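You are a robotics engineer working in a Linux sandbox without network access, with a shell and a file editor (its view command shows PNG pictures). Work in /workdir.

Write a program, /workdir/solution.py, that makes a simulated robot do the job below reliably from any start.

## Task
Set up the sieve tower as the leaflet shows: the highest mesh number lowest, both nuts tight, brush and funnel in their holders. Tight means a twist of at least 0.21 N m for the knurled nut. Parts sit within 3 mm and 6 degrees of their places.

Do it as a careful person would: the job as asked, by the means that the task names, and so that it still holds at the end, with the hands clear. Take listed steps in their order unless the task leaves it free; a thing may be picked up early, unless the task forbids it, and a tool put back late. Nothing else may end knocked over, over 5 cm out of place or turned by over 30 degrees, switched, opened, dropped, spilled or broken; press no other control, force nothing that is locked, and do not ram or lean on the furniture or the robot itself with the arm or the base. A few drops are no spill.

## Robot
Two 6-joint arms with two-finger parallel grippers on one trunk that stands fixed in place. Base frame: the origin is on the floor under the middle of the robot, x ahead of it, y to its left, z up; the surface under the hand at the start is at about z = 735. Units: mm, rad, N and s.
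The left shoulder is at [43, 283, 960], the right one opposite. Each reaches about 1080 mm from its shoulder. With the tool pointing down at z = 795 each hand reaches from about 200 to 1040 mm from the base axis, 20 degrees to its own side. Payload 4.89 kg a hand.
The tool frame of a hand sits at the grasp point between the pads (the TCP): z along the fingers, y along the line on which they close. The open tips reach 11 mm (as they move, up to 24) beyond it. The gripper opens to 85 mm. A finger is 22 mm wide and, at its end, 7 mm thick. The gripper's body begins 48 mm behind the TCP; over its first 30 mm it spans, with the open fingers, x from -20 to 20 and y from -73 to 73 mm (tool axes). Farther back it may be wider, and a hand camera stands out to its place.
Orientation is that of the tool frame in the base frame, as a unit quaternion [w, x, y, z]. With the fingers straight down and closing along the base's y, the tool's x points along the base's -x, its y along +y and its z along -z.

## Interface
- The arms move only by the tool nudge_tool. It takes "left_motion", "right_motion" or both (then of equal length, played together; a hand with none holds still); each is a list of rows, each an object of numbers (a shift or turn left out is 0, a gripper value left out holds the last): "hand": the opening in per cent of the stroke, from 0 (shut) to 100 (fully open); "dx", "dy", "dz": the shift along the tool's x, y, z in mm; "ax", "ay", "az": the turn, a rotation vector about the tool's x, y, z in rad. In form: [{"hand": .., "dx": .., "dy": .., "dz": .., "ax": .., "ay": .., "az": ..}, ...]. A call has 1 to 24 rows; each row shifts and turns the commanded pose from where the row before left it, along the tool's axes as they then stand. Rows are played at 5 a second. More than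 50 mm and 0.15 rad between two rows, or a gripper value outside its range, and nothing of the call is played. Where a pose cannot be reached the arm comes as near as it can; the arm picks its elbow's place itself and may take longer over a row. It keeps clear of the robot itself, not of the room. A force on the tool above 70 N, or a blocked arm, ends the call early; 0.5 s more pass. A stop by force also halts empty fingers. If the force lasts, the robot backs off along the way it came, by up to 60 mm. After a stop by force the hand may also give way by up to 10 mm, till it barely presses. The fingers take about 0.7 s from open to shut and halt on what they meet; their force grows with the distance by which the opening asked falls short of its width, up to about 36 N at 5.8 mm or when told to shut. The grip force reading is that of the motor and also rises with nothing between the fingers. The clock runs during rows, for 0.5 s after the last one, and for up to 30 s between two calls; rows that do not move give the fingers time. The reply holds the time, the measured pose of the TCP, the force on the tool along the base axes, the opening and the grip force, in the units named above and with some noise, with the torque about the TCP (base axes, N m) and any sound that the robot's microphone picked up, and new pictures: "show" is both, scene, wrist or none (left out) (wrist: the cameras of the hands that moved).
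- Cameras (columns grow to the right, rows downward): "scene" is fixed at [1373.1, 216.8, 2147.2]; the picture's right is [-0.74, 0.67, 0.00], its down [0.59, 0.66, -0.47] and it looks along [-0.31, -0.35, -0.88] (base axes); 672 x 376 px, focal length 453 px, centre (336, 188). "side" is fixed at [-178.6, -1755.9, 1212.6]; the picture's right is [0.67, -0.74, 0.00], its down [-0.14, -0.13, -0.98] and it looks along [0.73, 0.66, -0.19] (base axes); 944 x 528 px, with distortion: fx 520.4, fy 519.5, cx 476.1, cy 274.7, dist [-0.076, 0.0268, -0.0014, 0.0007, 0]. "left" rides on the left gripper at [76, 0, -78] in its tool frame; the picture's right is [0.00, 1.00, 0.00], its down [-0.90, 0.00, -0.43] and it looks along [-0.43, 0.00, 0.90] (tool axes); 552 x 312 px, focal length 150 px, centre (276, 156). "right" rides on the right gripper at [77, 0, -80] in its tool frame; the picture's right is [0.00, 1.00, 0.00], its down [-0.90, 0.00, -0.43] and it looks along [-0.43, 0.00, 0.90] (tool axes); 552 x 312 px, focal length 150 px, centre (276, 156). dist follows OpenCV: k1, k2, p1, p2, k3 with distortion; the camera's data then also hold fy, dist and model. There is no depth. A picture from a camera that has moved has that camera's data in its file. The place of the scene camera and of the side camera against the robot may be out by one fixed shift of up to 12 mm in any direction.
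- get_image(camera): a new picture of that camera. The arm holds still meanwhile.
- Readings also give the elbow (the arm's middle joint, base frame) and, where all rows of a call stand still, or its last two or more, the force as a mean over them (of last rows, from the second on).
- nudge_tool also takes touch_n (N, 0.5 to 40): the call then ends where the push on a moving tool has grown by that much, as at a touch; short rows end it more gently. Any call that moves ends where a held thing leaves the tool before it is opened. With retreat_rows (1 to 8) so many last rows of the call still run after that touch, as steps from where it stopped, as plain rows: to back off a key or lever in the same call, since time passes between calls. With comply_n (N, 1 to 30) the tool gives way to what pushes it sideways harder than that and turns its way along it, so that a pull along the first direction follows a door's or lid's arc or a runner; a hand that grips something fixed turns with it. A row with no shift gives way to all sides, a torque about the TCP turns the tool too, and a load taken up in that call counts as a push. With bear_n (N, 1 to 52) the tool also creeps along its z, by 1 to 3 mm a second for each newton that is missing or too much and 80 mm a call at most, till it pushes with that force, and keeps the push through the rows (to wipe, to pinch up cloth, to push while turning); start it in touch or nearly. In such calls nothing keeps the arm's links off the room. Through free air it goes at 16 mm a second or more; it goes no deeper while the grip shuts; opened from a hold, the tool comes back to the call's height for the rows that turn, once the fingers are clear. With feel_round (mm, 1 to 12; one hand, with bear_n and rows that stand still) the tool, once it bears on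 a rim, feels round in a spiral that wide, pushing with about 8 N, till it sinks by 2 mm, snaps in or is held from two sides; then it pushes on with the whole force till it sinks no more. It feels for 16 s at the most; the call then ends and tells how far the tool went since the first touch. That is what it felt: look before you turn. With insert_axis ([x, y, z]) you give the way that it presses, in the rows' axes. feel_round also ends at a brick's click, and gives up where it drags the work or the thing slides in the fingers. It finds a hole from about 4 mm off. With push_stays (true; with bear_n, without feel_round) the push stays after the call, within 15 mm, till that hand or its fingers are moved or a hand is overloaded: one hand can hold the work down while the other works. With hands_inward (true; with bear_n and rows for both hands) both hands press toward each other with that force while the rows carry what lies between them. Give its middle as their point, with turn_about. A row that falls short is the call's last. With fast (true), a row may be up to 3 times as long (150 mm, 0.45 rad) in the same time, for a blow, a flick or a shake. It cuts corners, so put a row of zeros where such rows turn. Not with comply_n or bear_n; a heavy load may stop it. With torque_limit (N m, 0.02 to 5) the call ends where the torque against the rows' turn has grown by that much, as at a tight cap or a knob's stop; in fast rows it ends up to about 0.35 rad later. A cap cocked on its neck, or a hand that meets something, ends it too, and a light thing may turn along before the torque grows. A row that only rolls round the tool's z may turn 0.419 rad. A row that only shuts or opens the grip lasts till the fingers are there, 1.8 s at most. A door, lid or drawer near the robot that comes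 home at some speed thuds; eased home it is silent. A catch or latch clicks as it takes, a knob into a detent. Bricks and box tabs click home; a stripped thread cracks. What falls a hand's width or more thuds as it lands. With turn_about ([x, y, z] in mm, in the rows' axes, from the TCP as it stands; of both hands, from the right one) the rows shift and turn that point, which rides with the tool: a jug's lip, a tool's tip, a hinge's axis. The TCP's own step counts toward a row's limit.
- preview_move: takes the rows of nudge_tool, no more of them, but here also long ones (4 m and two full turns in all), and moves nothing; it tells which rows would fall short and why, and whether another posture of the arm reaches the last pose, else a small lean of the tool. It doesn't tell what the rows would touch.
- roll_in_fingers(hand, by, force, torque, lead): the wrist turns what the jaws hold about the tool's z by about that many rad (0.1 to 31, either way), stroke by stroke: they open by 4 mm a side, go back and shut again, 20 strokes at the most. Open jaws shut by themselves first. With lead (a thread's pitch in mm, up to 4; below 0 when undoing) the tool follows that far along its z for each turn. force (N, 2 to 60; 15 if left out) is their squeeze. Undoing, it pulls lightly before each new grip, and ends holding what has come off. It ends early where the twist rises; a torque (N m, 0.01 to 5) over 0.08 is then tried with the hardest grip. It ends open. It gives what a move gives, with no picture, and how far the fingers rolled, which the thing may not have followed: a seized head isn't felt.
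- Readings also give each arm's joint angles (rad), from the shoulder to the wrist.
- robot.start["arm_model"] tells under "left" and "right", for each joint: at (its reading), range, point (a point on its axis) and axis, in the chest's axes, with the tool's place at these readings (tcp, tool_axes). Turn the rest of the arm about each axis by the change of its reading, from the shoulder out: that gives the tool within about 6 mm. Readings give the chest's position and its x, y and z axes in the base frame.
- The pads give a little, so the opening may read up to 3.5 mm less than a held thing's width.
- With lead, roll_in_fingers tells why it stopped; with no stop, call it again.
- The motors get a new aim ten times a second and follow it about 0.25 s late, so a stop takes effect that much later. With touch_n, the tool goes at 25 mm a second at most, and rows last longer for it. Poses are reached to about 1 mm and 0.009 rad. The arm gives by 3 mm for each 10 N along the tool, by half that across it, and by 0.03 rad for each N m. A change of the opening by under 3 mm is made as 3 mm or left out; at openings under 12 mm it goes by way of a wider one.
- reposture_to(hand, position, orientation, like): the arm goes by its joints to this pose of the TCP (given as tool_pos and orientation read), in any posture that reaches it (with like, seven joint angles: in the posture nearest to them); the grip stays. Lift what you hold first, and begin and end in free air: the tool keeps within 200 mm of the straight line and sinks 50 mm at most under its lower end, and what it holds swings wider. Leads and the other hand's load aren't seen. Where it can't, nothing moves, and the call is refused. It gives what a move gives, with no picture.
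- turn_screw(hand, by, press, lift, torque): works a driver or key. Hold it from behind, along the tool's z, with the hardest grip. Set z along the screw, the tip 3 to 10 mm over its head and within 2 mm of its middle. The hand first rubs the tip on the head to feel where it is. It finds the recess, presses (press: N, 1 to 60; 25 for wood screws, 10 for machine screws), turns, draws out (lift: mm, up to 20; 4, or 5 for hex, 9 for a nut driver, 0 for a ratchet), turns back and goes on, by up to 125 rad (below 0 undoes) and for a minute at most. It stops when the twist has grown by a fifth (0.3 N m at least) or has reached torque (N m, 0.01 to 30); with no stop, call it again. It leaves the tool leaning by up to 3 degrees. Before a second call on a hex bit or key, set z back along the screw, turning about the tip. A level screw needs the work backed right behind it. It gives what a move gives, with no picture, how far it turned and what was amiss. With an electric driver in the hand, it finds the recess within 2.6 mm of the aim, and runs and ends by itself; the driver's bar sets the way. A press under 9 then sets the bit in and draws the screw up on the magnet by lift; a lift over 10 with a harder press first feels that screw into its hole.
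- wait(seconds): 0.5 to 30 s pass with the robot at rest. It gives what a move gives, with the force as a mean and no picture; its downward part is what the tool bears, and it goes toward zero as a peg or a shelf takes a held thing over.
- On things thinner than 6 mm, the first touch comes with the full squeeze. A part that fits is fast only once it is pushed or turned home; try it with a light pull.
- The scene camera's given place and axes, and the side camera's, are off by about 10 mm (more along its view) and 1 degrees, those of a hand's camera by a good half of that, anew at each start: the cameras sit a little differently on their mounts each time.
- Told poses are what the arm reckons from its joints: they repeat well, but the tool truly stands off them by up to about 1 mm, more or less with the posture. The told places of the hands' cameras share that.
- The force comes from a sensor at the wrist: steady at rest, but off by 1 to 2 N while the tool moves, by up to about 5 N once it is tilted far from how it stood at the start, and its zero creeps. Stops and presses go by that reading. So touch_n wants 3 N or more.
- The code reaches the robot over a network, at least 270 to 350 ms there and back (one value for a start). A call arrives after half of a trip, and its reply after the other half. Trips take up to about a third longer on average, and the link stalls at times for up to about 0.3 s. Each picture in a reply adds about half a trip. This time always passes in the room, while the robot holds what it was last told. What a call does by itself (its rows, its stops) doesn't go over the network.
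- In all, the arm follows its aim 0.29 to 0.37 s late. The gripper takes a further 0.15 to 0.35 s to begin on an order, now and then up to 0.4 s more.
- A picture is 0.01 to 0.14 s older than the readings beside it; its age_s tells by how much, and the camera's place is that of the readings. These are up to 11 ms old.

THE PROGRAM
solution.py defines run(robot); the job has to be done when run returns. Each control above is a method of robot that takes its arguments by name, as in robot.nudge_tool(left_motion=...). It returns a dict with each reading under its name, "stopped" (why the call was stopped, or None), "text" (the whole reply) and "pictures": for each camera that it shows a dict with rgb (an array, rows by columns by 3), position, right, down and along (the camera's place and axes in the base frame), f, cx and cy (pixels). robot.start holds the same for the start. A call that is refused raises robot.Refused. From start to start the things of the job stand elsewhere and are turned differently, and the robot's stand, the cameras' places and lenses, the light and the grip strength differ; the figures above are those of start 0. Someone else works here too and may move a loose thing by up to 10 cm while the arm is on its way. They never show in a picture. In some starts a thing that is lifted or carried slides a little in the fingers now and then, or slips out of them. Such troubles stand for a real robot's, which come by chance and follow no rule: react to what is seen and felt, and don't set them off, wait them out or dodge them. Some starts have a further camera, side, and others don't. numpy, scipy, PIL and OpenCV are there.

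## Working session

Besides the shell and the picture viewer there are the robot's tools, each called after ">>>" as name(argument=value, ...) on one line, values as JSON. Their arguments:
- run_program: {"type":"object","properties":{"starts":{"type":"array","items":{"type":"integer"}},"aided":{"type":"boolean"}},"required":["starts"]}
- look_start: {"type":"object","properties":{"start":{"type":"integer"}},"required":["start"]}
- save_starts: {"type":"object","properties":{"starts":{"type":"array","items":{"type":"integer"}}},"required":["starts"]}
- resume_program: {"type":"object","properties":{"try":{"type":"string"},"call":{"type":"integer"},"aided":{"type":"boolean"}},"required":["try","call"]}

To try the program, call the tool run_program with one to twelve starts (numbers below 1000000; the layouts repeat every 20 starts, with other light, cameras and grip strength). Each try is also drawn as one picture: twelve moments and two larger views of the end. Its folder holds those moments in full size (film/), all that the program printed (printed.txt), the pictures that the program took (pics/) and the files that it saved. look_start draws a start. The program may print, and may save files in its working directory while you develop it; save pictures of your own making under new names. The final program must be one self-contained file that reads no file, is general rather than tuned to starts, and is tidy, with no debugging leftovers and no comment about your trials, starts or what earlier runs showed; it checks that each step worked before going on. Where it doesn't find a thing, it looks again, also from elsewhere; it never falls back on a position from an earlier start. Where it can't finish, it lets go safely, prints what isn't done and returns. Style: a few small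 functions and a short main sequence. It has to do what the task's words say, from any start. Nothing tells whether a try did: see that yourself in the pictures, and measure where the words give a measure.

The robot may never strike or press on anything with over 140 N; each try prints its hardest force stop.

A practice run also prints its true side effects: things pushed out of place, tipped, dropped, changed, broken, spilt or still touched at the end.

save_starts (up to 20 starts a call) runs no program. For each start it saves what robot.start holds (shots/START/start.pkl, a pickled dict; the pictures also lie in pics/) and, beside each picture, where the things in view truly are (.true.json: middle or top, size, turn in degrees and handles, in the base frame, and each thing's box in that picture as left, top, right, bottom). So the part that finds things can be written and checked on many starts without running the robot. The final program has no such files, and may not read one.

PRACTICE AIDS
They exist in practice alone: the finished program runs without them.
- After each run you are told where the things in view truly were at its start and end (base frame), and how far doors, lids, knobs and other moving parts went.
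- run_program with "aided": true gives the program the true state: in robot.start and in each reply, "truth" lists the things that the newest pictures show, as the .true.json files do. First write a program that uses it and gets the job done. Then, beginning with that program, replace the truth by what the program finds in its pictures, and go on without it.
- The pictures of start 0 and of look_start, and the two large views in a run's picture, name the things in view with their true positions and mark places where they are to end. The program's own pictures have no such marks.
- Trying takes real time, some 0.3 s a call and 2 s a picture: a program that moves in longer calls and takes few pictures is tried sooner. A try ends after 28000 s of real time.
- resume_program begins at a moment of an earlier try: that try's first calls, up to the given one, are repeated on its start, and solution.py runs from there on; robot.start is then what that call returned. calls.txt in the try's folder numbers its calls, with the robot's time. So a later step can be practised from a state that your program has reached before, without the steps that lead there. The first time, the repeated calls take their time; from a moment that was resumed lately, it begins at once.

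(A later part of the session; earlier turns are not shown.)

>>> run_program(starts=[140,141,142,143,144,148,152,153,156,157,158,159], aided=false)

```text
start 140: the program ran to its end; ended at 2376 s after 1028 calls; force stops 0; side effects: none; picture: runs/027_start140/film.png
truly, at the start (base frame, mm): catch pan middle [591.0, 222.0, 759.0], turned -100.0 degrees; purple sieve middle [614.0, 416.0, 757.0], turned -74.0 degrees; blue sieve middle [812.0, 398.0, 757.0], turned 78.0 degrees; teal sieve middle [531.0, 309.0, 757.0], turned 26.0 degrees; green sieve middle [720.0, 423.0, 757.0], turned 54.0 degrees; yellow sieve middle [528.0, 408.0, 757.0], turned 78.0 degrees; orange sieve middle [715.0, 207.0, 757.0], turned -117.0 degrees; red sieve middle [579.0, 128.0, 757.0], turned 108.0 degrees; sieve lid middle [536.0, -101.0, 758.0], turned -88.0 degrees; clamp bar middle [660.0, -202.0, 752.0], turned -86.0 degrees; rubber buffer middle [583.0, -239.0, 753.0], turned 88.0 degrees; rubber buffer middle [535.0, -252.0, 753.0], turned -15.0 degrees; sieve brush middle [730.0, -257.0, 795.0], turned -90.0 degrees; powder funnel middle [803.0, -102.0, 780.0], turned -90.0 degrees; knurled nut middle [805.0, -259.0, 753.0], turned 167.0 degrees; knurled nut middle [600.0, -315.0, 753.0], turned 116.0 degrees
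truly, at the end (base frame, mm): catch pan middle [726.0, 48.0, 776.0], turned -147.0 degrees; purple sieve middle [726.0, 48.0, 794.0], turned -118.0 degrees; blue sieve middle [726.0, 49.0, 809.0], turned 33.0 degrees; teal sieve middle [727.0, 48.0, 824.0], turned 72.0 degrees; green sieve middle [727.0, 48.0, 838.0], turned 69.0 degrees; yellow sieve middle [727.0, 49.0, 853.0], turned 124.0 degrees; orange sieve middle [727.0, 48.0, 868.0], turned -40.0 degrees; red sieve middle [726.0, 48.0, 883.0], turned 153.0 degrees; sieve lid middle [726.0, 48.0, 900.0], turned -41.0 degrees; clamp bar middle [726.0, 48.0, 918.0], turned 90.0 degrees; rubber buffer middle [726.0, -22.0, 929.0], turned 177.0 degrees; rubber buffer middle [726.0, 118.0, 929.0], turned 134.0 degrees; sieve brush middle [670.0, 114.0, 811.0], turned -90.0 degrees; powder funnel middle [670.0, -18.0, 796.0], turned -149.0 degrees; knurled nut middle [726.0, 118.0, 942.0], turned -165.0 degrees; knurled nut middle [726.0, -22.0, 942.0], turned 98.0 degrees
The sieve tower is set up.

start 141: the program ran to its end; ended at 2541 s after 1040 calls; force stops 0; side effects: none; picture: runs/027_start141/film.png
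truly, at the start (base frame, mm): catch pan middle [552.0, 169.0, 759.0], turned 165.0 degrees; purple sieve middle [774.0, 424.0, 757.0], turned -146.0 degrees; blue sieve middle [844.0, 318.0, 757.0], turned 17.0 degrees; teal sieve middle [547.0, 313.0, 757.0], turned -149.0 degrees; green sieve middle [660.0, 413.0, 757.0], turned 28.0 degrees; yellow sieve middle [515.0, 410.0, 754.0], turned 153.0 degrees; orange sieve middle [772.0, 208.0, 757.0], turned -85.0 degrees; red sieve middle [676.0, 208.0, 757.0], turned -76.0 degrees; sieve lid middle [526.0, 62.0, 758.0], turned -53.0 degrees; clamp bar middle [662.0, -332.0, 752.0], turned -93.0 degrees; rubber buffer middle [606.0, -381.0, 741.0], turned -107.0 degrees; rubber buffer middle [772.0, -246.0, 753.0], turned 18.0 degrees; sieve brush middle [730.0, -257.0, 795.0], turned -90.0 degrees; powder funnel middle [803.0, -102.0, 780.0], turned -90.0 degrees; knurled nut middle [718.0, -330.0, 753.0], turned -123.0 degrees; knurled nut middle [592.0, -260.0, 753.0], turned -25.0 degrees
truly, at the end (base frame, mm): catch pan middle [726.0, 48.0, 776.0], turned 120.0 degrees; purple sieve middle [726.0, 49.0, 794.0], turned 141.0 degrees; blue sieve middle [727.0, 49.0, 809.0], turned -29.0 degrees; teal sieve middle [726.0, 50.0, 824.0], turned -102.0 degrees; green sieve middle [726.0, 49.0, 838.0], turned 74.0 degrees; yellow sieve middle [726.0, 49.0, 853.0], turned -160.0 degrees; orange sieve middle [726.0, 49.0, 868.0], turned -37.0 degrees; red sieve middle [726.0, 49.0, 883.0], turned -30.0 degrees; sieve lid middle [726.0, 49.0, 900.0], turned -8.0 degrees; clamp bar middle [725.0, 48.0, 918.0], turned -90.0 degrees; rubber buffer middle [726.0, -22.0, 929.0], turned 42.0 degrees; rubber buffer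 middle [726.0, 119.0, 929.0], turned 158.0 degrees; sieve brush middle [670.0, 115.0, 811.0], turned -90.0 degrees; powder funnel middle [670.0, -18.0, 796.0], turned -145.0 degrees; knurled nut middle [726.0, 118.0, 942.0], turned -172.0 degrees; knurled nut middle [726.0, -22.0, 942.0], turned -33.0 degrees
The sieve tower is set up.

start 142: the program ran to its end; ended at 2352 s after 998 calls; force stops 0; side effects: none; picture: runs/027_start142/film.png
truly, at the start (base frame, mm): catch pan middle [307.0, 121.0, 759.0], turned 127.0 degrees; purple sieve middle [529.0, 390.0, 757.0], turned -91.0 degrees; blue sieve middle [551.0, 290.0, 757.0], turned 0.0 degrees; teal sieve middle [330.0, 300.0, 757.0], turned -85.0 degrees; green sieve middle [425.0, 293.0, 757.0], turned 73.0 degrees; yellow sieve middle [371.0, 427.0, 757.0], turned -34.0 degrees; orange sieve middle [522.0, 208.0, 757.0], turned -85.0 degrees; red sieve middle [426.0, 208.0, 757.0], turned -76.0 degrees; sieve lid middle [283.0, 28.0, 758.0], turned -80.0 degrees; clamp bar middle [410.0, -202.0, 752.0], turned -86.0 degrees; rubber buffer middle [289.0, -167.0, 753.0], turned -59.0 degrees; rubber buffer middle [515.0, -239.0, 753.0], turned 110.0 degrees; sieve brush middle [480.0, -257.0, 795.0], turned -90.0 degrees; powder funnel middle [553.0, -102.0, 780.0], turned -90.0 degrees; knurled nut middle [503.0, -341.0, 753.0], turned -52.0 degrees; knurled nut middle [322.0, -300.0, 753.0], turned -111.0 degrees
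truly, at the end (base frame, mm): catch pan middle [477.0, 48.0, 776.0], turned 173.0 degrees; purple sieve middle [477.0, 48.0, 794.0], turned -44.0 degrees; blue sieve middle [476.0, 47.0, 809.0], turned 46.0 degrees; teal sieve middle [476.0, 47.0, 824.0], turned -39.0 degrees; green sieve middle [477.0, 47.0, 838.0], turned 120.0 degrees; yellow sieve middle [476.0, 47.0, 853.0], turned 12.0 degrees; orange sieve middle [476.0, 48.0, 868.0], turned -39.0 degrees; red sieve middle [476.0, 48.0, 883.0], turned -30.0 degrees; sieve lid middle [476.0, 49.0, 900.0], turned -35.0 degrees; clamp bar middle [476.0, 48.0, 918.0], turned 90.0 degrees; rubber buffer middle [476.0, -22.0, 929.0], turned 112.0 degrees; rubber buffer middle [476.0, 118.0, 929.0], turned -84.0 degrees; sieve brush middle [420.0, 114.0, 811.0], turned -90.0 degrees; powder funnel middle [420.0, -19.0, 796.0], turned -120.0 degrees; knurled nut middle [476.0, 118.0, 942.0], turned -35.0 degrees; knurled nut middle [476.0, -22.0, 942.0], turned -125.0 degrees
The sieve tower is set up.

start 143: the program ran to its end; ended at 2424 s after 1020 calls; force stops 0; side effects: none; picture: runs/027_start143/film.png
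truly, at the start (base frame, mm): catch pan middle [437.0, 276.0, 759.0], turned 101.0 degrees; purple sieve middle [601.0, 400.0, 757.0], turned -96.0 degrees; blue sieve middle [365.0, 499.0, 754.0], turned 37.0 degrees; teal sieve middle [397.0, 376.0, 757.0], turned -72.0 degrees; green sieve middle [567.0, 533.0, 757.0], turned 120.0 degrees; yellow sieve middle [471.0, 490.0, 757.0], turned 126.0 degrees; orange sieve middle [653.0, 300.0, 757.0], turned 154.0 degrees; red sieve middle [526.0, 308.0, 757.0], turned -76.0 degrees; sieve lid middle [385.0, 76.0, 758.0], turned -118.0 degrees; clamp bar middle [517.0, -54.0, 752.0], turned -103.0 degrees; rubber buffer middle [427.0, -202.0, 753.0], turned 117.0 degrees; rubber buffer middle [563.0, -226.0, 753.0], turned -104.0 degrees; sieve brush middle [580.0, -157.0, 795.0], turned -90.0 degrees; powder funnel middle [633.0, -4.0, 780.0], turned -124.0 degrees; knurled nut middle [402.0, -28.0, 753.0], turned -12.0 degrees; knurled nut middle [450.0, -105.0, 753.0], turned -40.0 degrees
truly, at the end (base frame, mm): catch pan middle [576.0, 148.0, 776.0], turned 146.0 degrees; purple sieve middle [576.0, 148.0, 794.0], turned -141.0 degrees; blue sieve middle [576.0, 148.0, 809.0], turned -22.0 degrees; teal sieve middle [576.0, 149.0, 824.0], turned -26.0 degrees; green sieve middle [576.0, 148.0, 838.0], turned 167.0 degrees; yellow sieve middle [576.0, 148.0, 853.0], turned 172.0 degrees; orange sieve middle [576.0, 148.0, 868.0], turned -160.0 degrees; red sieve middle [576.0, 148.0, 883.0], turned -30.0 degrees; sieve lid middle [575.0, 148.0, 900.0], turned -73.0 degrees; clamp bar middle [576.0, 149.0, 918.0], turned -90.0 degrees; rubber buffer middle [576.0, 217.0, 929.0], turned -158.0 degrees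; rubber buffer middle [575.0, 78.0, 929.0], turned -44.0 degrees; sieve brush middle [520.0, 214.0, 811.0], turned -107.0 degrees; powder funnel middle [519.0, 81.0, 796.0], turned -172.0 degrees; knurled nut middle [576.0, 218.0, 942.0], turned -27.0 degrees; knurled nut middle [576.0, 78.0, 942.0], turned -55.0 degrees
The sieve tower is set up.

start 144: the program ran to its end; ended at 2476 s after 1021 calls; force stops 0; side effects: none; picture: runs/027_start144/film.png
truly, at the start (base frame, mm): catch pan middle [399.0, 215.0, 759.0], turned -78.0 degrees; purple sieve middle [476.0, 300.0, 757.0], turned -76.0 degrees; blue sieve middle [580.0, 349.0, 757.0], turned -17.0 degrees; teal sieve middle [380.0, 300.0, 757.0], turned -85.0 degrees; green sieve middle [476.0, 392.0, 757.0], turned -76.0 degrees; yellow sieve middle [386.0, 379.0, 757.0], turned 5.0 degrees; orange sieve middle [572.0, 208.0, 757.0], turned -85.0 degrees; red sieve middle [372.0, 120.0, 757.0], turned -80.0 degrees; sieve lid middle [326.0, -53.0, 758.0], turned -67.0 degrees; clamp bar middle [456.0, -145.0, 752.0], turned -162.0 degrees; rubber buffer middle [379.0, -295.0, 753.0], turned 13.0 degrees; rubber buffer middle [582.0, -168.0, 753.0], turned 59.0 degrees; sieve brush middle [530.0, -257.0, 795.0], turned -90.0 degrees; powder funnel middle [603.0, -102.0, 780.0], turned -90.0 degrees; knurled nut middle [557.0, -302.0, 753.0], turned 133.0 degrees; knurled nut middle [365.0, -230.0, 753.0], turned 0.0 degrees
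truly, at the end (base frame, mm): catch pan middle [526.0, 48.0, 776.0], turned -31.0 degrees; purple sieve middle [526.0, 48.0, 794.0], turned -121.0 degrees; blue sieve middle [526.0, 49.0, 809.0], turned 29.0 degrees; teal sieve middle [527.0, 49.0, 824.0], turned -85.0 degrees; green sieve middle [526.0, 48.0, 838.0], turned -30.0 degrees; yellow sieve middle [527.0, 48.0, 853.0], turned 50.0 degrees; orange sieve middle [527.0, 49.0, 868.0], turned -55.0 degrees; red sieve middle [527.0, 49.0, 883.0], turned -35.0 degrees; sieve lid middle [526.0, 49.0, 900.0], turned -23.0 degrees; clamp bar middle [526.0, 49.0, 918.0], turned -90.0 degrees; rubber buffer middle [526.0, -22.0, 929.0], turned 104.0 degrees; rubber buffer middle [526.0, 118.0, 929.0], turned 67.0 degrees; sieve brush middle [470.0, 114.0, 811.0], turned -90.0 degrees; powder funnel middle [470.0, -19.0, 796.0], turned -147.0 degrees; knurled nut middle [526.0, 118.0, 942.0], turned 139.0 degrees; knurled nut middle [526.0, -22.0, 942.0], turned 11.0 degrees
right nut: stopped in row 3 (right hand): the held thing left the tool; the commanded pose is now the measured one
The sieve tower is set up.

start 148: the program ran to its end; ended at 2322 s after 1015 calls; force stops 0; side effects: none; picture: runs/027_start148/film.png
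truly, at the start (base frame, mm): catch pan middle [443.0, 225.0, 759.0], turned 109.0 degrees; purple sieve middle [586.0, 433.0, 757.0], turned 37.0 degrees; blue sieve middle [710.0, 419.0, 757.0], turned -82.0 degrees; teal sieve middle [431.0, 399.0, 757.0], turned -39.0 degrees; green sieve middle [644.0, 525.0, 757.0], turned -87.0 degrees; yellow sieve middle [476.0, 553.0, 755.0], turned -134.0 degrees; orange sieve middle [697.0, 320.0, 757.0], turned 161.0 degrees; red sieve middle [470.0, 92.0, 757.0], turned 72.0 degrees; sieve lid middle [453.0, 1.0, 758.0], turned -4.0 degrees; clamp bar middle [568.0, -53.0, 752.0], turned 86.0 degrees; rubber buffer middle [568.0, -179.0, 753.0], turned -23.0 degrees; rubber buffer middle [504.0, -190.0, 753.0], turned -60.0 degrees; sieve brush middle [630.0, -157.0, 795.0], turned -90.0 degrees; powder funnel middle [703.0, -2.0, 780.0], turned -90.0 degrees; knurled nut middle [504.0, -106.0, 753.0], turned 48.0 degrees; knurled nut middle [645.0, -251.0, 753.0], turned -121.0 degrees
truly, at the end (base frame, mm): catch pan middle [626.0, 148.0, 776.0], turned 155.0 degrees; purple sieve middle [626.0, 148.0, 794.0], turned 82.0 degrees; blue sieve middle [626.0, 148.0, 809.0], turned -126.0 degrees; teal sieve middle [627.0, 148.0, 824.0], turned 8.0 degrees; green sieve middle [626.0, 148.0, 838.0], turned -41.0 degrees; yellow sieve middle [626.0, 148.0, 853.0], turned -174.0 degrees; orange sieve middle [626.0, 148.0, 868.0], turned -153.0 degrees; red sieve middle [625.0, 148.0, 883.0], turned 120.0 degrees; sieve lid middle [626.0, 147.0, 900.0], turned 41.0 degrees; clamp bar middle [625.0, 148.0, 918.0], turned 90.0 degrees; rubber buffer middle [625.0, 78.0, 929.0], turned 98.0 degrees; rubber buffer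 middle [626.0, 218.0, 929.0], turned 22.0 degrees; sieve brush middle [570.0, 214.0, 811.0], turned -92.0 degrees; powder funnel middle [570.0, 82.0, 796.0], turned -149.0 degrees; knurled nut middle [626.0, 78.0, 942.0], turned 37.0 degrees; knurled nut middle [626.0, 218.0, 942.0], turned -101.0 degrees
The sieve tower is set up.

start 152: the program ran to its end; ended at 2286 s after 1032 calls; force stops 0; side effects: none; picture: runs/027_start152/film.png
truly, at the start (base frame, mm): catch pan middle [588.0, 170.0, 759.0], turned -54.0 degrees; purple sieve middle [630.0, 305.0, 757.0], turned 0.0 degrees; blue sieve middle [802.0, 356.0, 757.0], turned 8.0 degrees; teal sieve middle [518.0, 299.0, 755.0], turned 68.0 degrees; green sieve middle [707.0, 396.0, 757.0], turned -55.0 degrees; yellow sieve middle [537.0, 406.0, 757.0], turned -50.0 degrees; orange sieve middle [772.0, 208.0, 757.0], turned -85.0 degrees; red sieve middle [601.0, 37.0, 757.0], turned -90.0 degrees; sieve lid middle [580.0, -112.0, 758.0], turned -90.0 degrees; clamp bar middle [571.0, -310.0, 752.0], turned -152.0 degrees; rubber buffer middle [594.0, -199.0, 753.0], turned -146.0 degrees; rubber buffer middle [785.0, -336.0, 753.0], turned 3.0 degrees; sieve brush middle [730.0, -257.0, 795.0], turned -90.0 degrees; powder funnel middle [803.0, -102.0, 780.0], turned -90.0 degrees; knurled nut middle [639.0, -131.0, 753.0], turned 103.0 degrees; knurled nut middle [719.0, -314.0, 753.0], turned 30.0 degrees
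truly, at the end (base frame, mm): catch pan middle [727.0, 48.0, 776.0], turned -99.0 degrees; purple sieve middle [727.0, 48.0, 794.0], turned 54.0 degrees; blue sieve middle [727.0, 48.0, 809.0], turned 54.0 degrees; teal sieve middle [727.0, 47.0, 824.0], turned 113.0 degrees; green sieve middle [727.0, 48.0, 838.0], turned -9.0 degrees; yellow sieve middle [726.0, 48.0, 853.0], turned -3.0 degrees; orange sieve middle [726.0, 49.0, 868.0], turned -40.0 degrees; red sieve middle [726.0, 49.0, 883.0], turned -45.0 degrees; sieve lid middle [726.0, 50.0, 900.0], turned -44.0 degrees; clamp bar middle [727.0, 49.0, 918.0], turned -90.0 degrees; rubber buffer middle [726.0, -22.0, 929.0], turned -67.0 degrees; rubber buffer middle [726.0, 118.0, 929.0], turned 105.0 degrees; sieve brush middle [670.0, 115.0, 811.0], turned -90.0 degrees; powder funnel middle [669.0, -18.0, 796.0], turned -150.0 degrees; knurled nut middle [726.0, -22.0, 942.0], turned 90.0 degrees; knurled nut middle [726.0, 118.0, 942.0], turned 68.0 degrees
The sieve tower is set up.

start 153: the program ran to its end; ended at 2651 s after 1155 calls; force stops 0; side effects: none; picture: runs/027_start153/film.png
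truly, at the start (base frame, mm): catch pan middle [377.0, 237.0, 759.0], turned -94.0 degrees; purple sieve middle [617.0, 446.0, 757.0], turned 153.0 degrees; blue sieve middle [508.0, 339.0, 757.0], turned -89.0 degrees; teal sieve middle [355.0, 333.0, 757.0], turned 75.0 degrees; green sieve middle [520.0, 481.0, 757.0], turned 31.0 degrees; yellow sieve middle [377.0, 505.0, 755.0], turned -170.0 degrees; orange sieve middle [600.0, 253.0, 757.0], turned 134.0 degrees; red sieve middle [453.0, 264.0, 757.0], turned -177.0 degrees; sieve lid middle [472.0, -55.0, 758.0], turned 167.0 degrees; clamp bar middle [581.0, -195.0, 752.0], turned 89.0 degrees; rubber buffer middle [485.0, -224.0, 753.0], turned 168.0 degrees; rubber buffer middle [313.0, -147.0, 745.0], turned -89.0 degrees; sieve brush middle [530.0, -207.0, 795.0], turned -90.0 degrees; powder funnel middle [603.0, -52.0, 780.0], turned -90.0 degrees; knurled nut middle [454.0, -297.0, 753.0], turned -118.0 degrees; knurled nut middle [328.0, -272.0, 753.0], turned 140.0 degrees
truly, at the end (base frame, mm): catch pan middle [526.0, 98.0, 776.0], turned -142.0 degrees; purple sieve middle [526.0, 97.0, 794.0], turned 113.0 degrees; blue sieve middle [526.0, 97.0, 809.0], turned -40.0 degrees; teal sieve middle [526.0, 97.0, 824.0], turned 121.0 degrees; green sieve middle [526.0, 98.0, 838.0], turned 76.0 degrees; yellow sieve middle [526.0, 97.0, 853.0], turned 150.0 degrees; orange sieve middle [526.0, 98.0, 868.0], turned -179.0 degrees; red sieve middle [525.0, 98.0, 883.0], turned -130.0 degrees; sieve lid middle [525.0, 98.0, 900.0], turned -147.0 degrees; clamp bar middle [526.0, 99.0, 918.0], turned -90.0 degrees; rubber buffer middle [526.0, 28.0, 929.0], turned -112.0 degrees; rubber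 buffer middle [525.0, 168.0, 929.0], turned -23.0 degrees; sieve brush middle [470.0, 164.0, 811.0], turned -90.0 degrees; powder funnel middle [470.0, 32.0, 796.0], turned -149.0 degrees; knurled nut middle [526.0, 168.0, 942.0], turned -80.0 degrees; knurled nut middle [526.0, 28.0, 942.0], turned 173.0 degrees
clamp bar: stopped in row 5 (right hand): the held thing left the tool; the commanded pose is now the measured one
left nut: stopped in row 2 (right hand): the held thing left the tool; the commanded pose is now the measured one
The sieve tower is set up.

start 156: the program ran to its end; ended at 2524 s after 1032 calls; force stops 0; side effects: none; picture: runs/027_start156/film.png
truly, at the start (base frame, mm): catch pan middle [367.0, 189.0, 759.0], turned -36.0 degrees; purple sieve middle [476.0, 300.0, 757.0], turned -76.0 degrees; blue sieve middle [627.0, 315.0, 757.0], turned 109.0 degrees; teal sieve middle [380.0, 300.0, 757.0], turned -85.0 degrees; green sieve middle [486.0, 421.0, 757.0], turned 19.0 degrees; yellow sieve middle [393.0, 440.0, 757.0], turned -174.0 degrees; orange sieve middle [572.0, 208.0, 757.0], turned -85.0 degrees; red sieve middle [476.0, 208.0, 757.0], turned -76.0 degrees; sieve lid middle [317.0, 1.0, 756.0], turned 48.0 degrees; clamp bar middle [306.0, -187.0, 740.0], turned -92.0 degrees; rubber buffer middle [426.0, -347.0, 753.0], turned 33.0 degrees; rubber buffer middle [362.0, -279.0, 753.0], turned 43.0 degrees; sieve brush middle [530.0, -257.0, 795.0], turned -90.0 degrees; powder funnel middle [495.0, -113.0, 780.0], turned -152.0 degrees; knurled nut middle [343.0, -328.0, 753.0], turned -104.0 degrees; knurled nut middle [403.0, -121.0, 753.0], turned -175.0 degrees
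truly, at the end (base frame, mm): catch pan middle [526.0, 47.0, 776.0], turned 0.0 degrees; purple sieve middle [526.0, 47.0, 794.0], turned -31.0 degrees; blue sieve middle [526.0, 47.0, 809.0], turned 64.0 degrees; teal sieve middle [526.0, 47.0, 824.0], turned -39.0 degrees; green sieve middle [526.0, 47.0, 838.0], turned 64.0 degrees; yellow sieve middle [526.0, 47.0, 853.0], turned -129.0 degrees; orange sieve middle [526.0, 47.0, 868.0], turned -38.0 degrees; red sieve middle [526.0, 47.0, 883.0], turned -31.0 degrees; sieve lid middle [526.0, 47.0, 900.0], turned 85.0 degrees; clamp bar middle [526.0, 49.0, 918.0], turned 90.0 degrees; rubber buffer middle [526.0, -22.0, 929.0], turned 112.0 degrees; rubber buffer middle [526.0, 118.0, 929.0], turned 125.0 degrees; sieve brush middle [470.0, 115.0, 811.0], turned -90.0 degrees; powder funnel middle [470.0, -18.0, 796.0], turned -152.0 degrees; knurled nut middle [526.0, 118.0, 942.0], turned -83.0 degrees; knurled nut middle [526.0, -22.0, 942.0], turned 171.0 degrees
clamp bar: stopped in row 3 (right hand): the held thing left the tool; the commanded pose is now the measured one
The sieve tower is set up.

start 157: the program ran to its end; ended at 2415 s after 1091 calls; force stops 0; side effects: none; picture: runs/027_start157/film.png
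truly, at the start (base frame, mm): catch pan middle [394.0, -22.0, 759.0], turned 1.0 degrees; purple sieve middle [465.0, 274.0, 757.0], turned -34.0 degrees; blue sieve middle [619.0, 337.0, 757.0], turned -70.0 degrees; teal sieve middle [380.0, 300.0, 757.0], turned -85.0 degrees; green sieve middle [451.0, 392.0, 757.0], turned 1.0 degrees; yellow sieve middle [339.0, 435.0, 757.0], turned -127.0 degrees; orange sieve middle [572.0, 208.0, 757.0], turned -85.0 degrees; red sieve middle [403.0, 56.0, 757.0], turned -1.0 degrees; sieve lid middle [380.0, -112.0, 758.0], turned -90.0 degrees; clamp bar middle [475.0, -173.0, 752.0], turned 103.0 degrees; rubber buffer middle [382.0, -342.0, 753.0], turned 66.0 degrees; rubber buffer middle [312.0, -173.0, 745.0], turned 90.0 degrees; sieve brush middle [530.0, -257.0, 795.0], turned -90.0 degrees; powder funnel middle [603.0, -102.0, 780.0], turned -90.0 degrees; knurled nut middle [577.0, -251.0, 753.0], turned -168.0 degrees; knurled nut middle [420.0, -299.0, 753.0], turned -99.0 degrees
truly, at the end (base frame, mm): catch pan middle [526.0, 48.0, 776.0], turned 2.0 degrees; purple sieve middle [525.0, 48.0, 794.0], turned 12.0 degrees; blue sieve middle [525.0, 48.0, 809.0], turned -25.0 degrees; teal sieve middle [525.0, 49.0, 824.0], turned -38.0 degrees; green sieve middle [525.0, 48.0, 838.0], turned 47.0 degrees; yellow sieve middle [526.0, 48.0, 853.0], turned -81.0 degrees; orange sieve middle [526.0, 49.0, 868.0], turned -39.0 degrees; red sieve middle [525.0, 49.0, 883.0], turned 45.0 degrees; sieve lid middle [526.0, 49.0, 900.0], turned -44.0 degrees; clamp bar middle [526.0, 47.0, 918.0], turned -90.0 degrees; rubber buffer middle [526.0, -22.0, 929.0], turned 158.0 degrees; rubber buffer middle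 [526.0, 118.0, 929.0], turned -113.0 degrees; sieve brush middle [471.0, 114.0, 811.0], turned -90.0 degrees; powder funnel middle [470.0, -19.0, 796.0], turned -149.0 degrees; knurled nut middle [526.0, 118.0, 942.0], turned -128.0 degrees; knurled nut middle [526.0, -22.0, 942.0], turned -117.0 degrees
The sieve tower is set up.

start 158: the program ran to its end; ended at 2422 s after 1030 calls; force stops 0; side effects: none; picture: runs/027_start158/film.png
truly, at the start (base frame, mm): catch pan middle [447.0, 18.0, 759.0], turned -174.0 degrees; purple sieve middle [527.0, 412.0, 757.0], turned 91.0 degrees; blue sieve middle [698.0, 502.0, 757.0], turned 143.0 degrees; teal sieve middle [437.0, 413.0, 757.0], turned -117.0 degrees; green sieve middle [701.0, 400.0, 757.0], turned -113.0 degrees; yellow sieve middle [456.0, 520.0, 757.0], turned -127.0 degrees; orange sieve middle [672.0, 308.0, 757.0], turned -85.0 degrees; red sieve middle [446.0, 276.0, 757.0], turned -104.0 degrees; sieve lid middle [416.0, 123.0, 756.0], turned -118.0 degrees; clamp bar middle [560.0, -102.0, 752.0], turned -86.0 degrees; rubber buffer middle [459.0, -189.0, 753.0], turned 149.0 degrees; rubber buffer middle [710.0, -78.0, 753.0], turned 175.0 degrees; sieve brush middle [630.0, -157.0, 795.0], turned -90.0 degrees; powder funnel middle [703.0, -2.0, 780.0], turned -90.0 degrees; knurled nut middle [607.0, -72.0, 753.0], turned -9.0 degrees; knurled nut middle [666.0, -227.0, 753.0], turned 35.0 degrees
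truly, at the end (base frame, mm): catch pan middle [625.0, 148.0, 776.0], turned -126.0 degrees; purple sieve middle [625.0, 148.0, 794.0], turned 143.0 degrees; blue sieve middle [626.0, 147.0, 809.0], turned -171.0 degrees; teal sieve middle [626.0, 147.0, 824.0], turned -70.0 degrees; green sieve middle [626.0, 147.0, 838.0], turned -68.0 degrees; yellow sieve middle [625.0, 147.0, 853.0], turned -82.0 degrees; orange sieve middle [625.0, 147.0, 868.0], turned -38.0 degrees; red sieve middle [626.0, 147.0, 883.0], turned -58.0 degrees; sieve lid middle [625.0, 147.0, 900.0], turned -77.0 degrees; clamp bar middle [625.0, 149.0, 918.0], turned 89.0 degrees; rubber buffer middle [625.0, 77.0, 929.0], turned -114.0 degrees; rubber buffer middle [626.0, 218.0, 929.0], turned -51.0 degrees; sieve brush middle [570.0, 214.0, 811.0], turned -88.0 degrees; powder funnel middle [569.0, 82.0, 796.0], turned -149.0 degrees; knurled nut middle [626.0, 78.0, 942.0], turned 12.0 degrees; knurled nut middle [626.0, 218.0, 942.0], turned 39.0 degrees
The sieve tower is set up.

start 159: the program ran to its end; ended at 2379 s after 1031 calls; force stops 0; side effects: none; picture: runs/027_start159/film.png
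truly, at the start (base frame, mm): catch pan middle [455.0, 3.0, 759.0], turned 50.0 degrees; purple sieve middle [615.0, 292.0, 757.0], turned 178.0 degrees; blue sieve middle [734.0, 356.0, 757.0], turned 169.0 degrees; teal sieve middle [480.0, 300.0, 757.0], turned -85.0 degrees; green sieve middle [583.0, 417.0, 757.0], turned -165.0 degrees; yellow sieve middle [442.0, 394.0, 757.0], turned 25.0 degrees; orange sieve middle [672.0, 208.0, 757.0], turned -85.0 degrees; red sieve middle [514.0, 206.0, 757.0], turned -51.0 degrees; sieve lid middle [433.0, 112.0, 758.0], turned 165.0 degrees; clamp bar middle [560.0, -339.0, 752.0], turned 168.0 degrees; rubber buffer middle [614.0, -220.0, 753.0], turned -9.0 degrees; rubber buffer middle [455.0, -145.0, 753.0], turned 58.0 degrees; sieve brush middle [630.0, -257.0, 795.0], turned -90.0 degrees; powder funnel middle [703.0, -102.0, 780.0], turned -90.0 degrees; knurled nut middle [692.0, -281.0, 753.0], turned 68.0 degrees; knurled nut middle [635.0, -152.0, 753.0], turned -27.0 degrees
truly, at the end (base frame, mm): catch pan middle [626.0, 48.0, 776.0], turned 96.0 degrees; purple sieve middle [626.0, 47.0, 794.0], turned -136.0 degrees; blue sieve middle [625.0, 47.0, 809.0], turned -146.0 degrees; teal sieve middle [626.0, 48.0, 824.0], turned -39.0 degrees; green sieve middle [626.0, 48.0, 838.0], turned -119.0 degrees; yellow sieve middle [625.0, 47.0, 853.0], turned 72.0 degrees; orange sieve middle [626.0, 47.0, 868.0], turned -39.0 degrees; red sieve middle [626.0, 47.0, 883.0], turned -4.0 degrees; sieve lid middle [626.0, 48.0, 900.0], turned -149.0 degrees; clamp bar middle [626.0, 49.0, 918.0], turned -90.0 degrees; rubber buffer middle [626.0, 118.0, 929.0], turned 124.0 degrees; rubber buffer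 middle [626.0, -22.0, 929.0], turned 148.0 degrees; sieve brush middle [570.0, 114.0, 811.0], turned -90.0 degrees; powder funnel middle [570.0, -19.0, 796.0], turned -148.0 degrees; knurled nut middle [626.0, 118.0, 942.0], turned 41.0 degrees; knurled nut middle [626.0, -22.0, 942.0], turned -33.0 degrees
The sieve tower is set up.
```

```bash
cd /workdir; cmp solution.py final_027.py && cmp solution.py runs/027_start153/solution.py && echo same; ls runs/027_start153 runs/027_start153/film; for d in runs/027_*; do echo "$d rolls $(grep -c roll_in $d/calls.txt) | $(tr '\n' ';' < $d/printed.txt | cut -c1-150)"; done; grep -nE 'open\(|pickle|truth|import ' solution.py | grep -v 'arm.open\|def open'; grep -n '#' solution.py | grep -iE 'start [0-9]|trial|run [0-9]|earlier|debug'; grep -h 'roll' runs/022_start83/dbg.txt | cut -c1-420 | tail -2
```

```text
same
runs/027_start153:
calls.txt
film
film.png
pics
printed.txt
solution.py

runs/027_start153/film:
00_0s.png
01_49s.png
02_119s.png
03_229s.png
04_363s.png
05_564s.png
06_866s.png
07_1070s.png
08_1318s.png
09_1630s.png
10_2148s.png
11_2651s.png
runs/027_start140 rolls 6 | The sieve tower is set up.;
runs/027_start141 rolls 6 | The sieve tower is set up.;
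runs/027_start142 rolls 6 | The sieve tower is set up.;
runs/027_start143 rolls 6 | The sieve tower is set up.;
runs/027_start144 rolls 6 | right nut: stopped in row 3 (right hand): the held thing left the tool; the commanded pose is now the measured one;The sieve tower is set up.;
runs/027_start148 rolls 6 | The sieve tower is set up.;
runs/027_start152 rolls 6 | The sieve tower is set up.;
runs/027_start153 rolls 6 | clamp bar: stopped in row 5 (right hand): the held thing left the tool; the commanded pose is now the measured one;left nut: stopped in row 2 (right h
runs/027_start156 rolls 6 | clamp bar: stopped in row 3 (right hand): the held thing left the tool; the commanded pose is now the measured one;The sieve tower is set up.;
runs/027_start157 rolls 6 | The sieve tower is set up.;
runs/027_start158 rolls 6 | The sieve tower is set up.;
runs/027_start159 rolls 6 | The sieve tower is set up.;
7:import contextlib
8:import itertools
9:import math
10:from dataclasses import dataclass, field, replace
12:import cv2
13:import numpy as np
14:from numpy.linalg import inv, norm
15:from scipy.ndimage import maximum_filter1d
16:from scipy.spatial import ConvexHull
17:from scipy.spatial.distance import cdist
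18:from scipy.spatial.transform import Rotation
   roll [574.9, 217.9, 963.1] ['clock: 1996.5', 'fingers rolled: 15.708', 'strokes: 6']
   roll [576.1, 218.1, 963.2] ['clock: 2031.3', 'fingers rolled: 3.56', 'strokes: 4', 'stopped: the twist at the wrist rose to the torque asked for']
```

View /workdir/runs/027_start153/film.png

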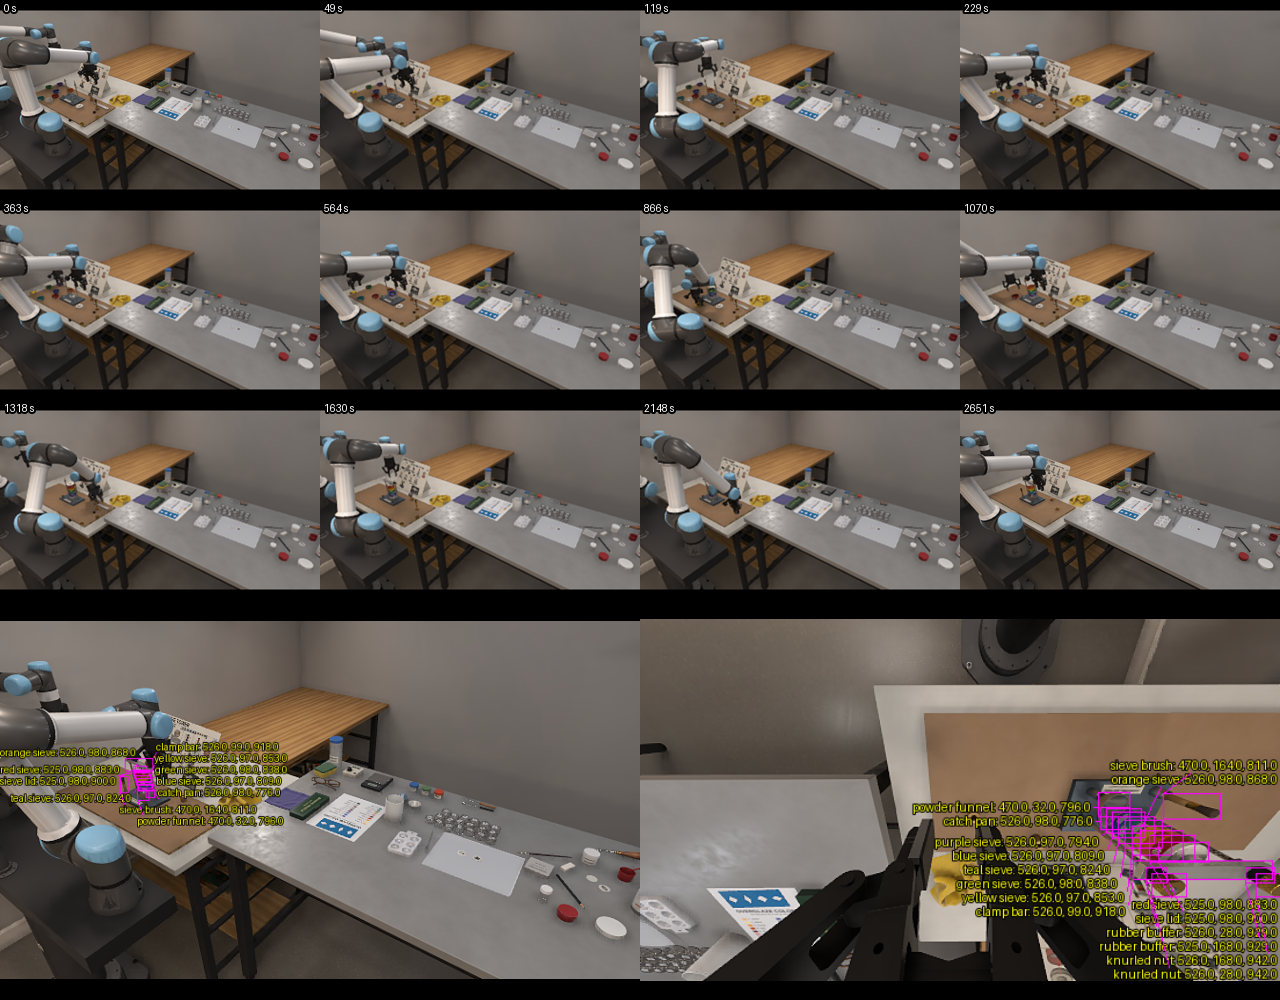

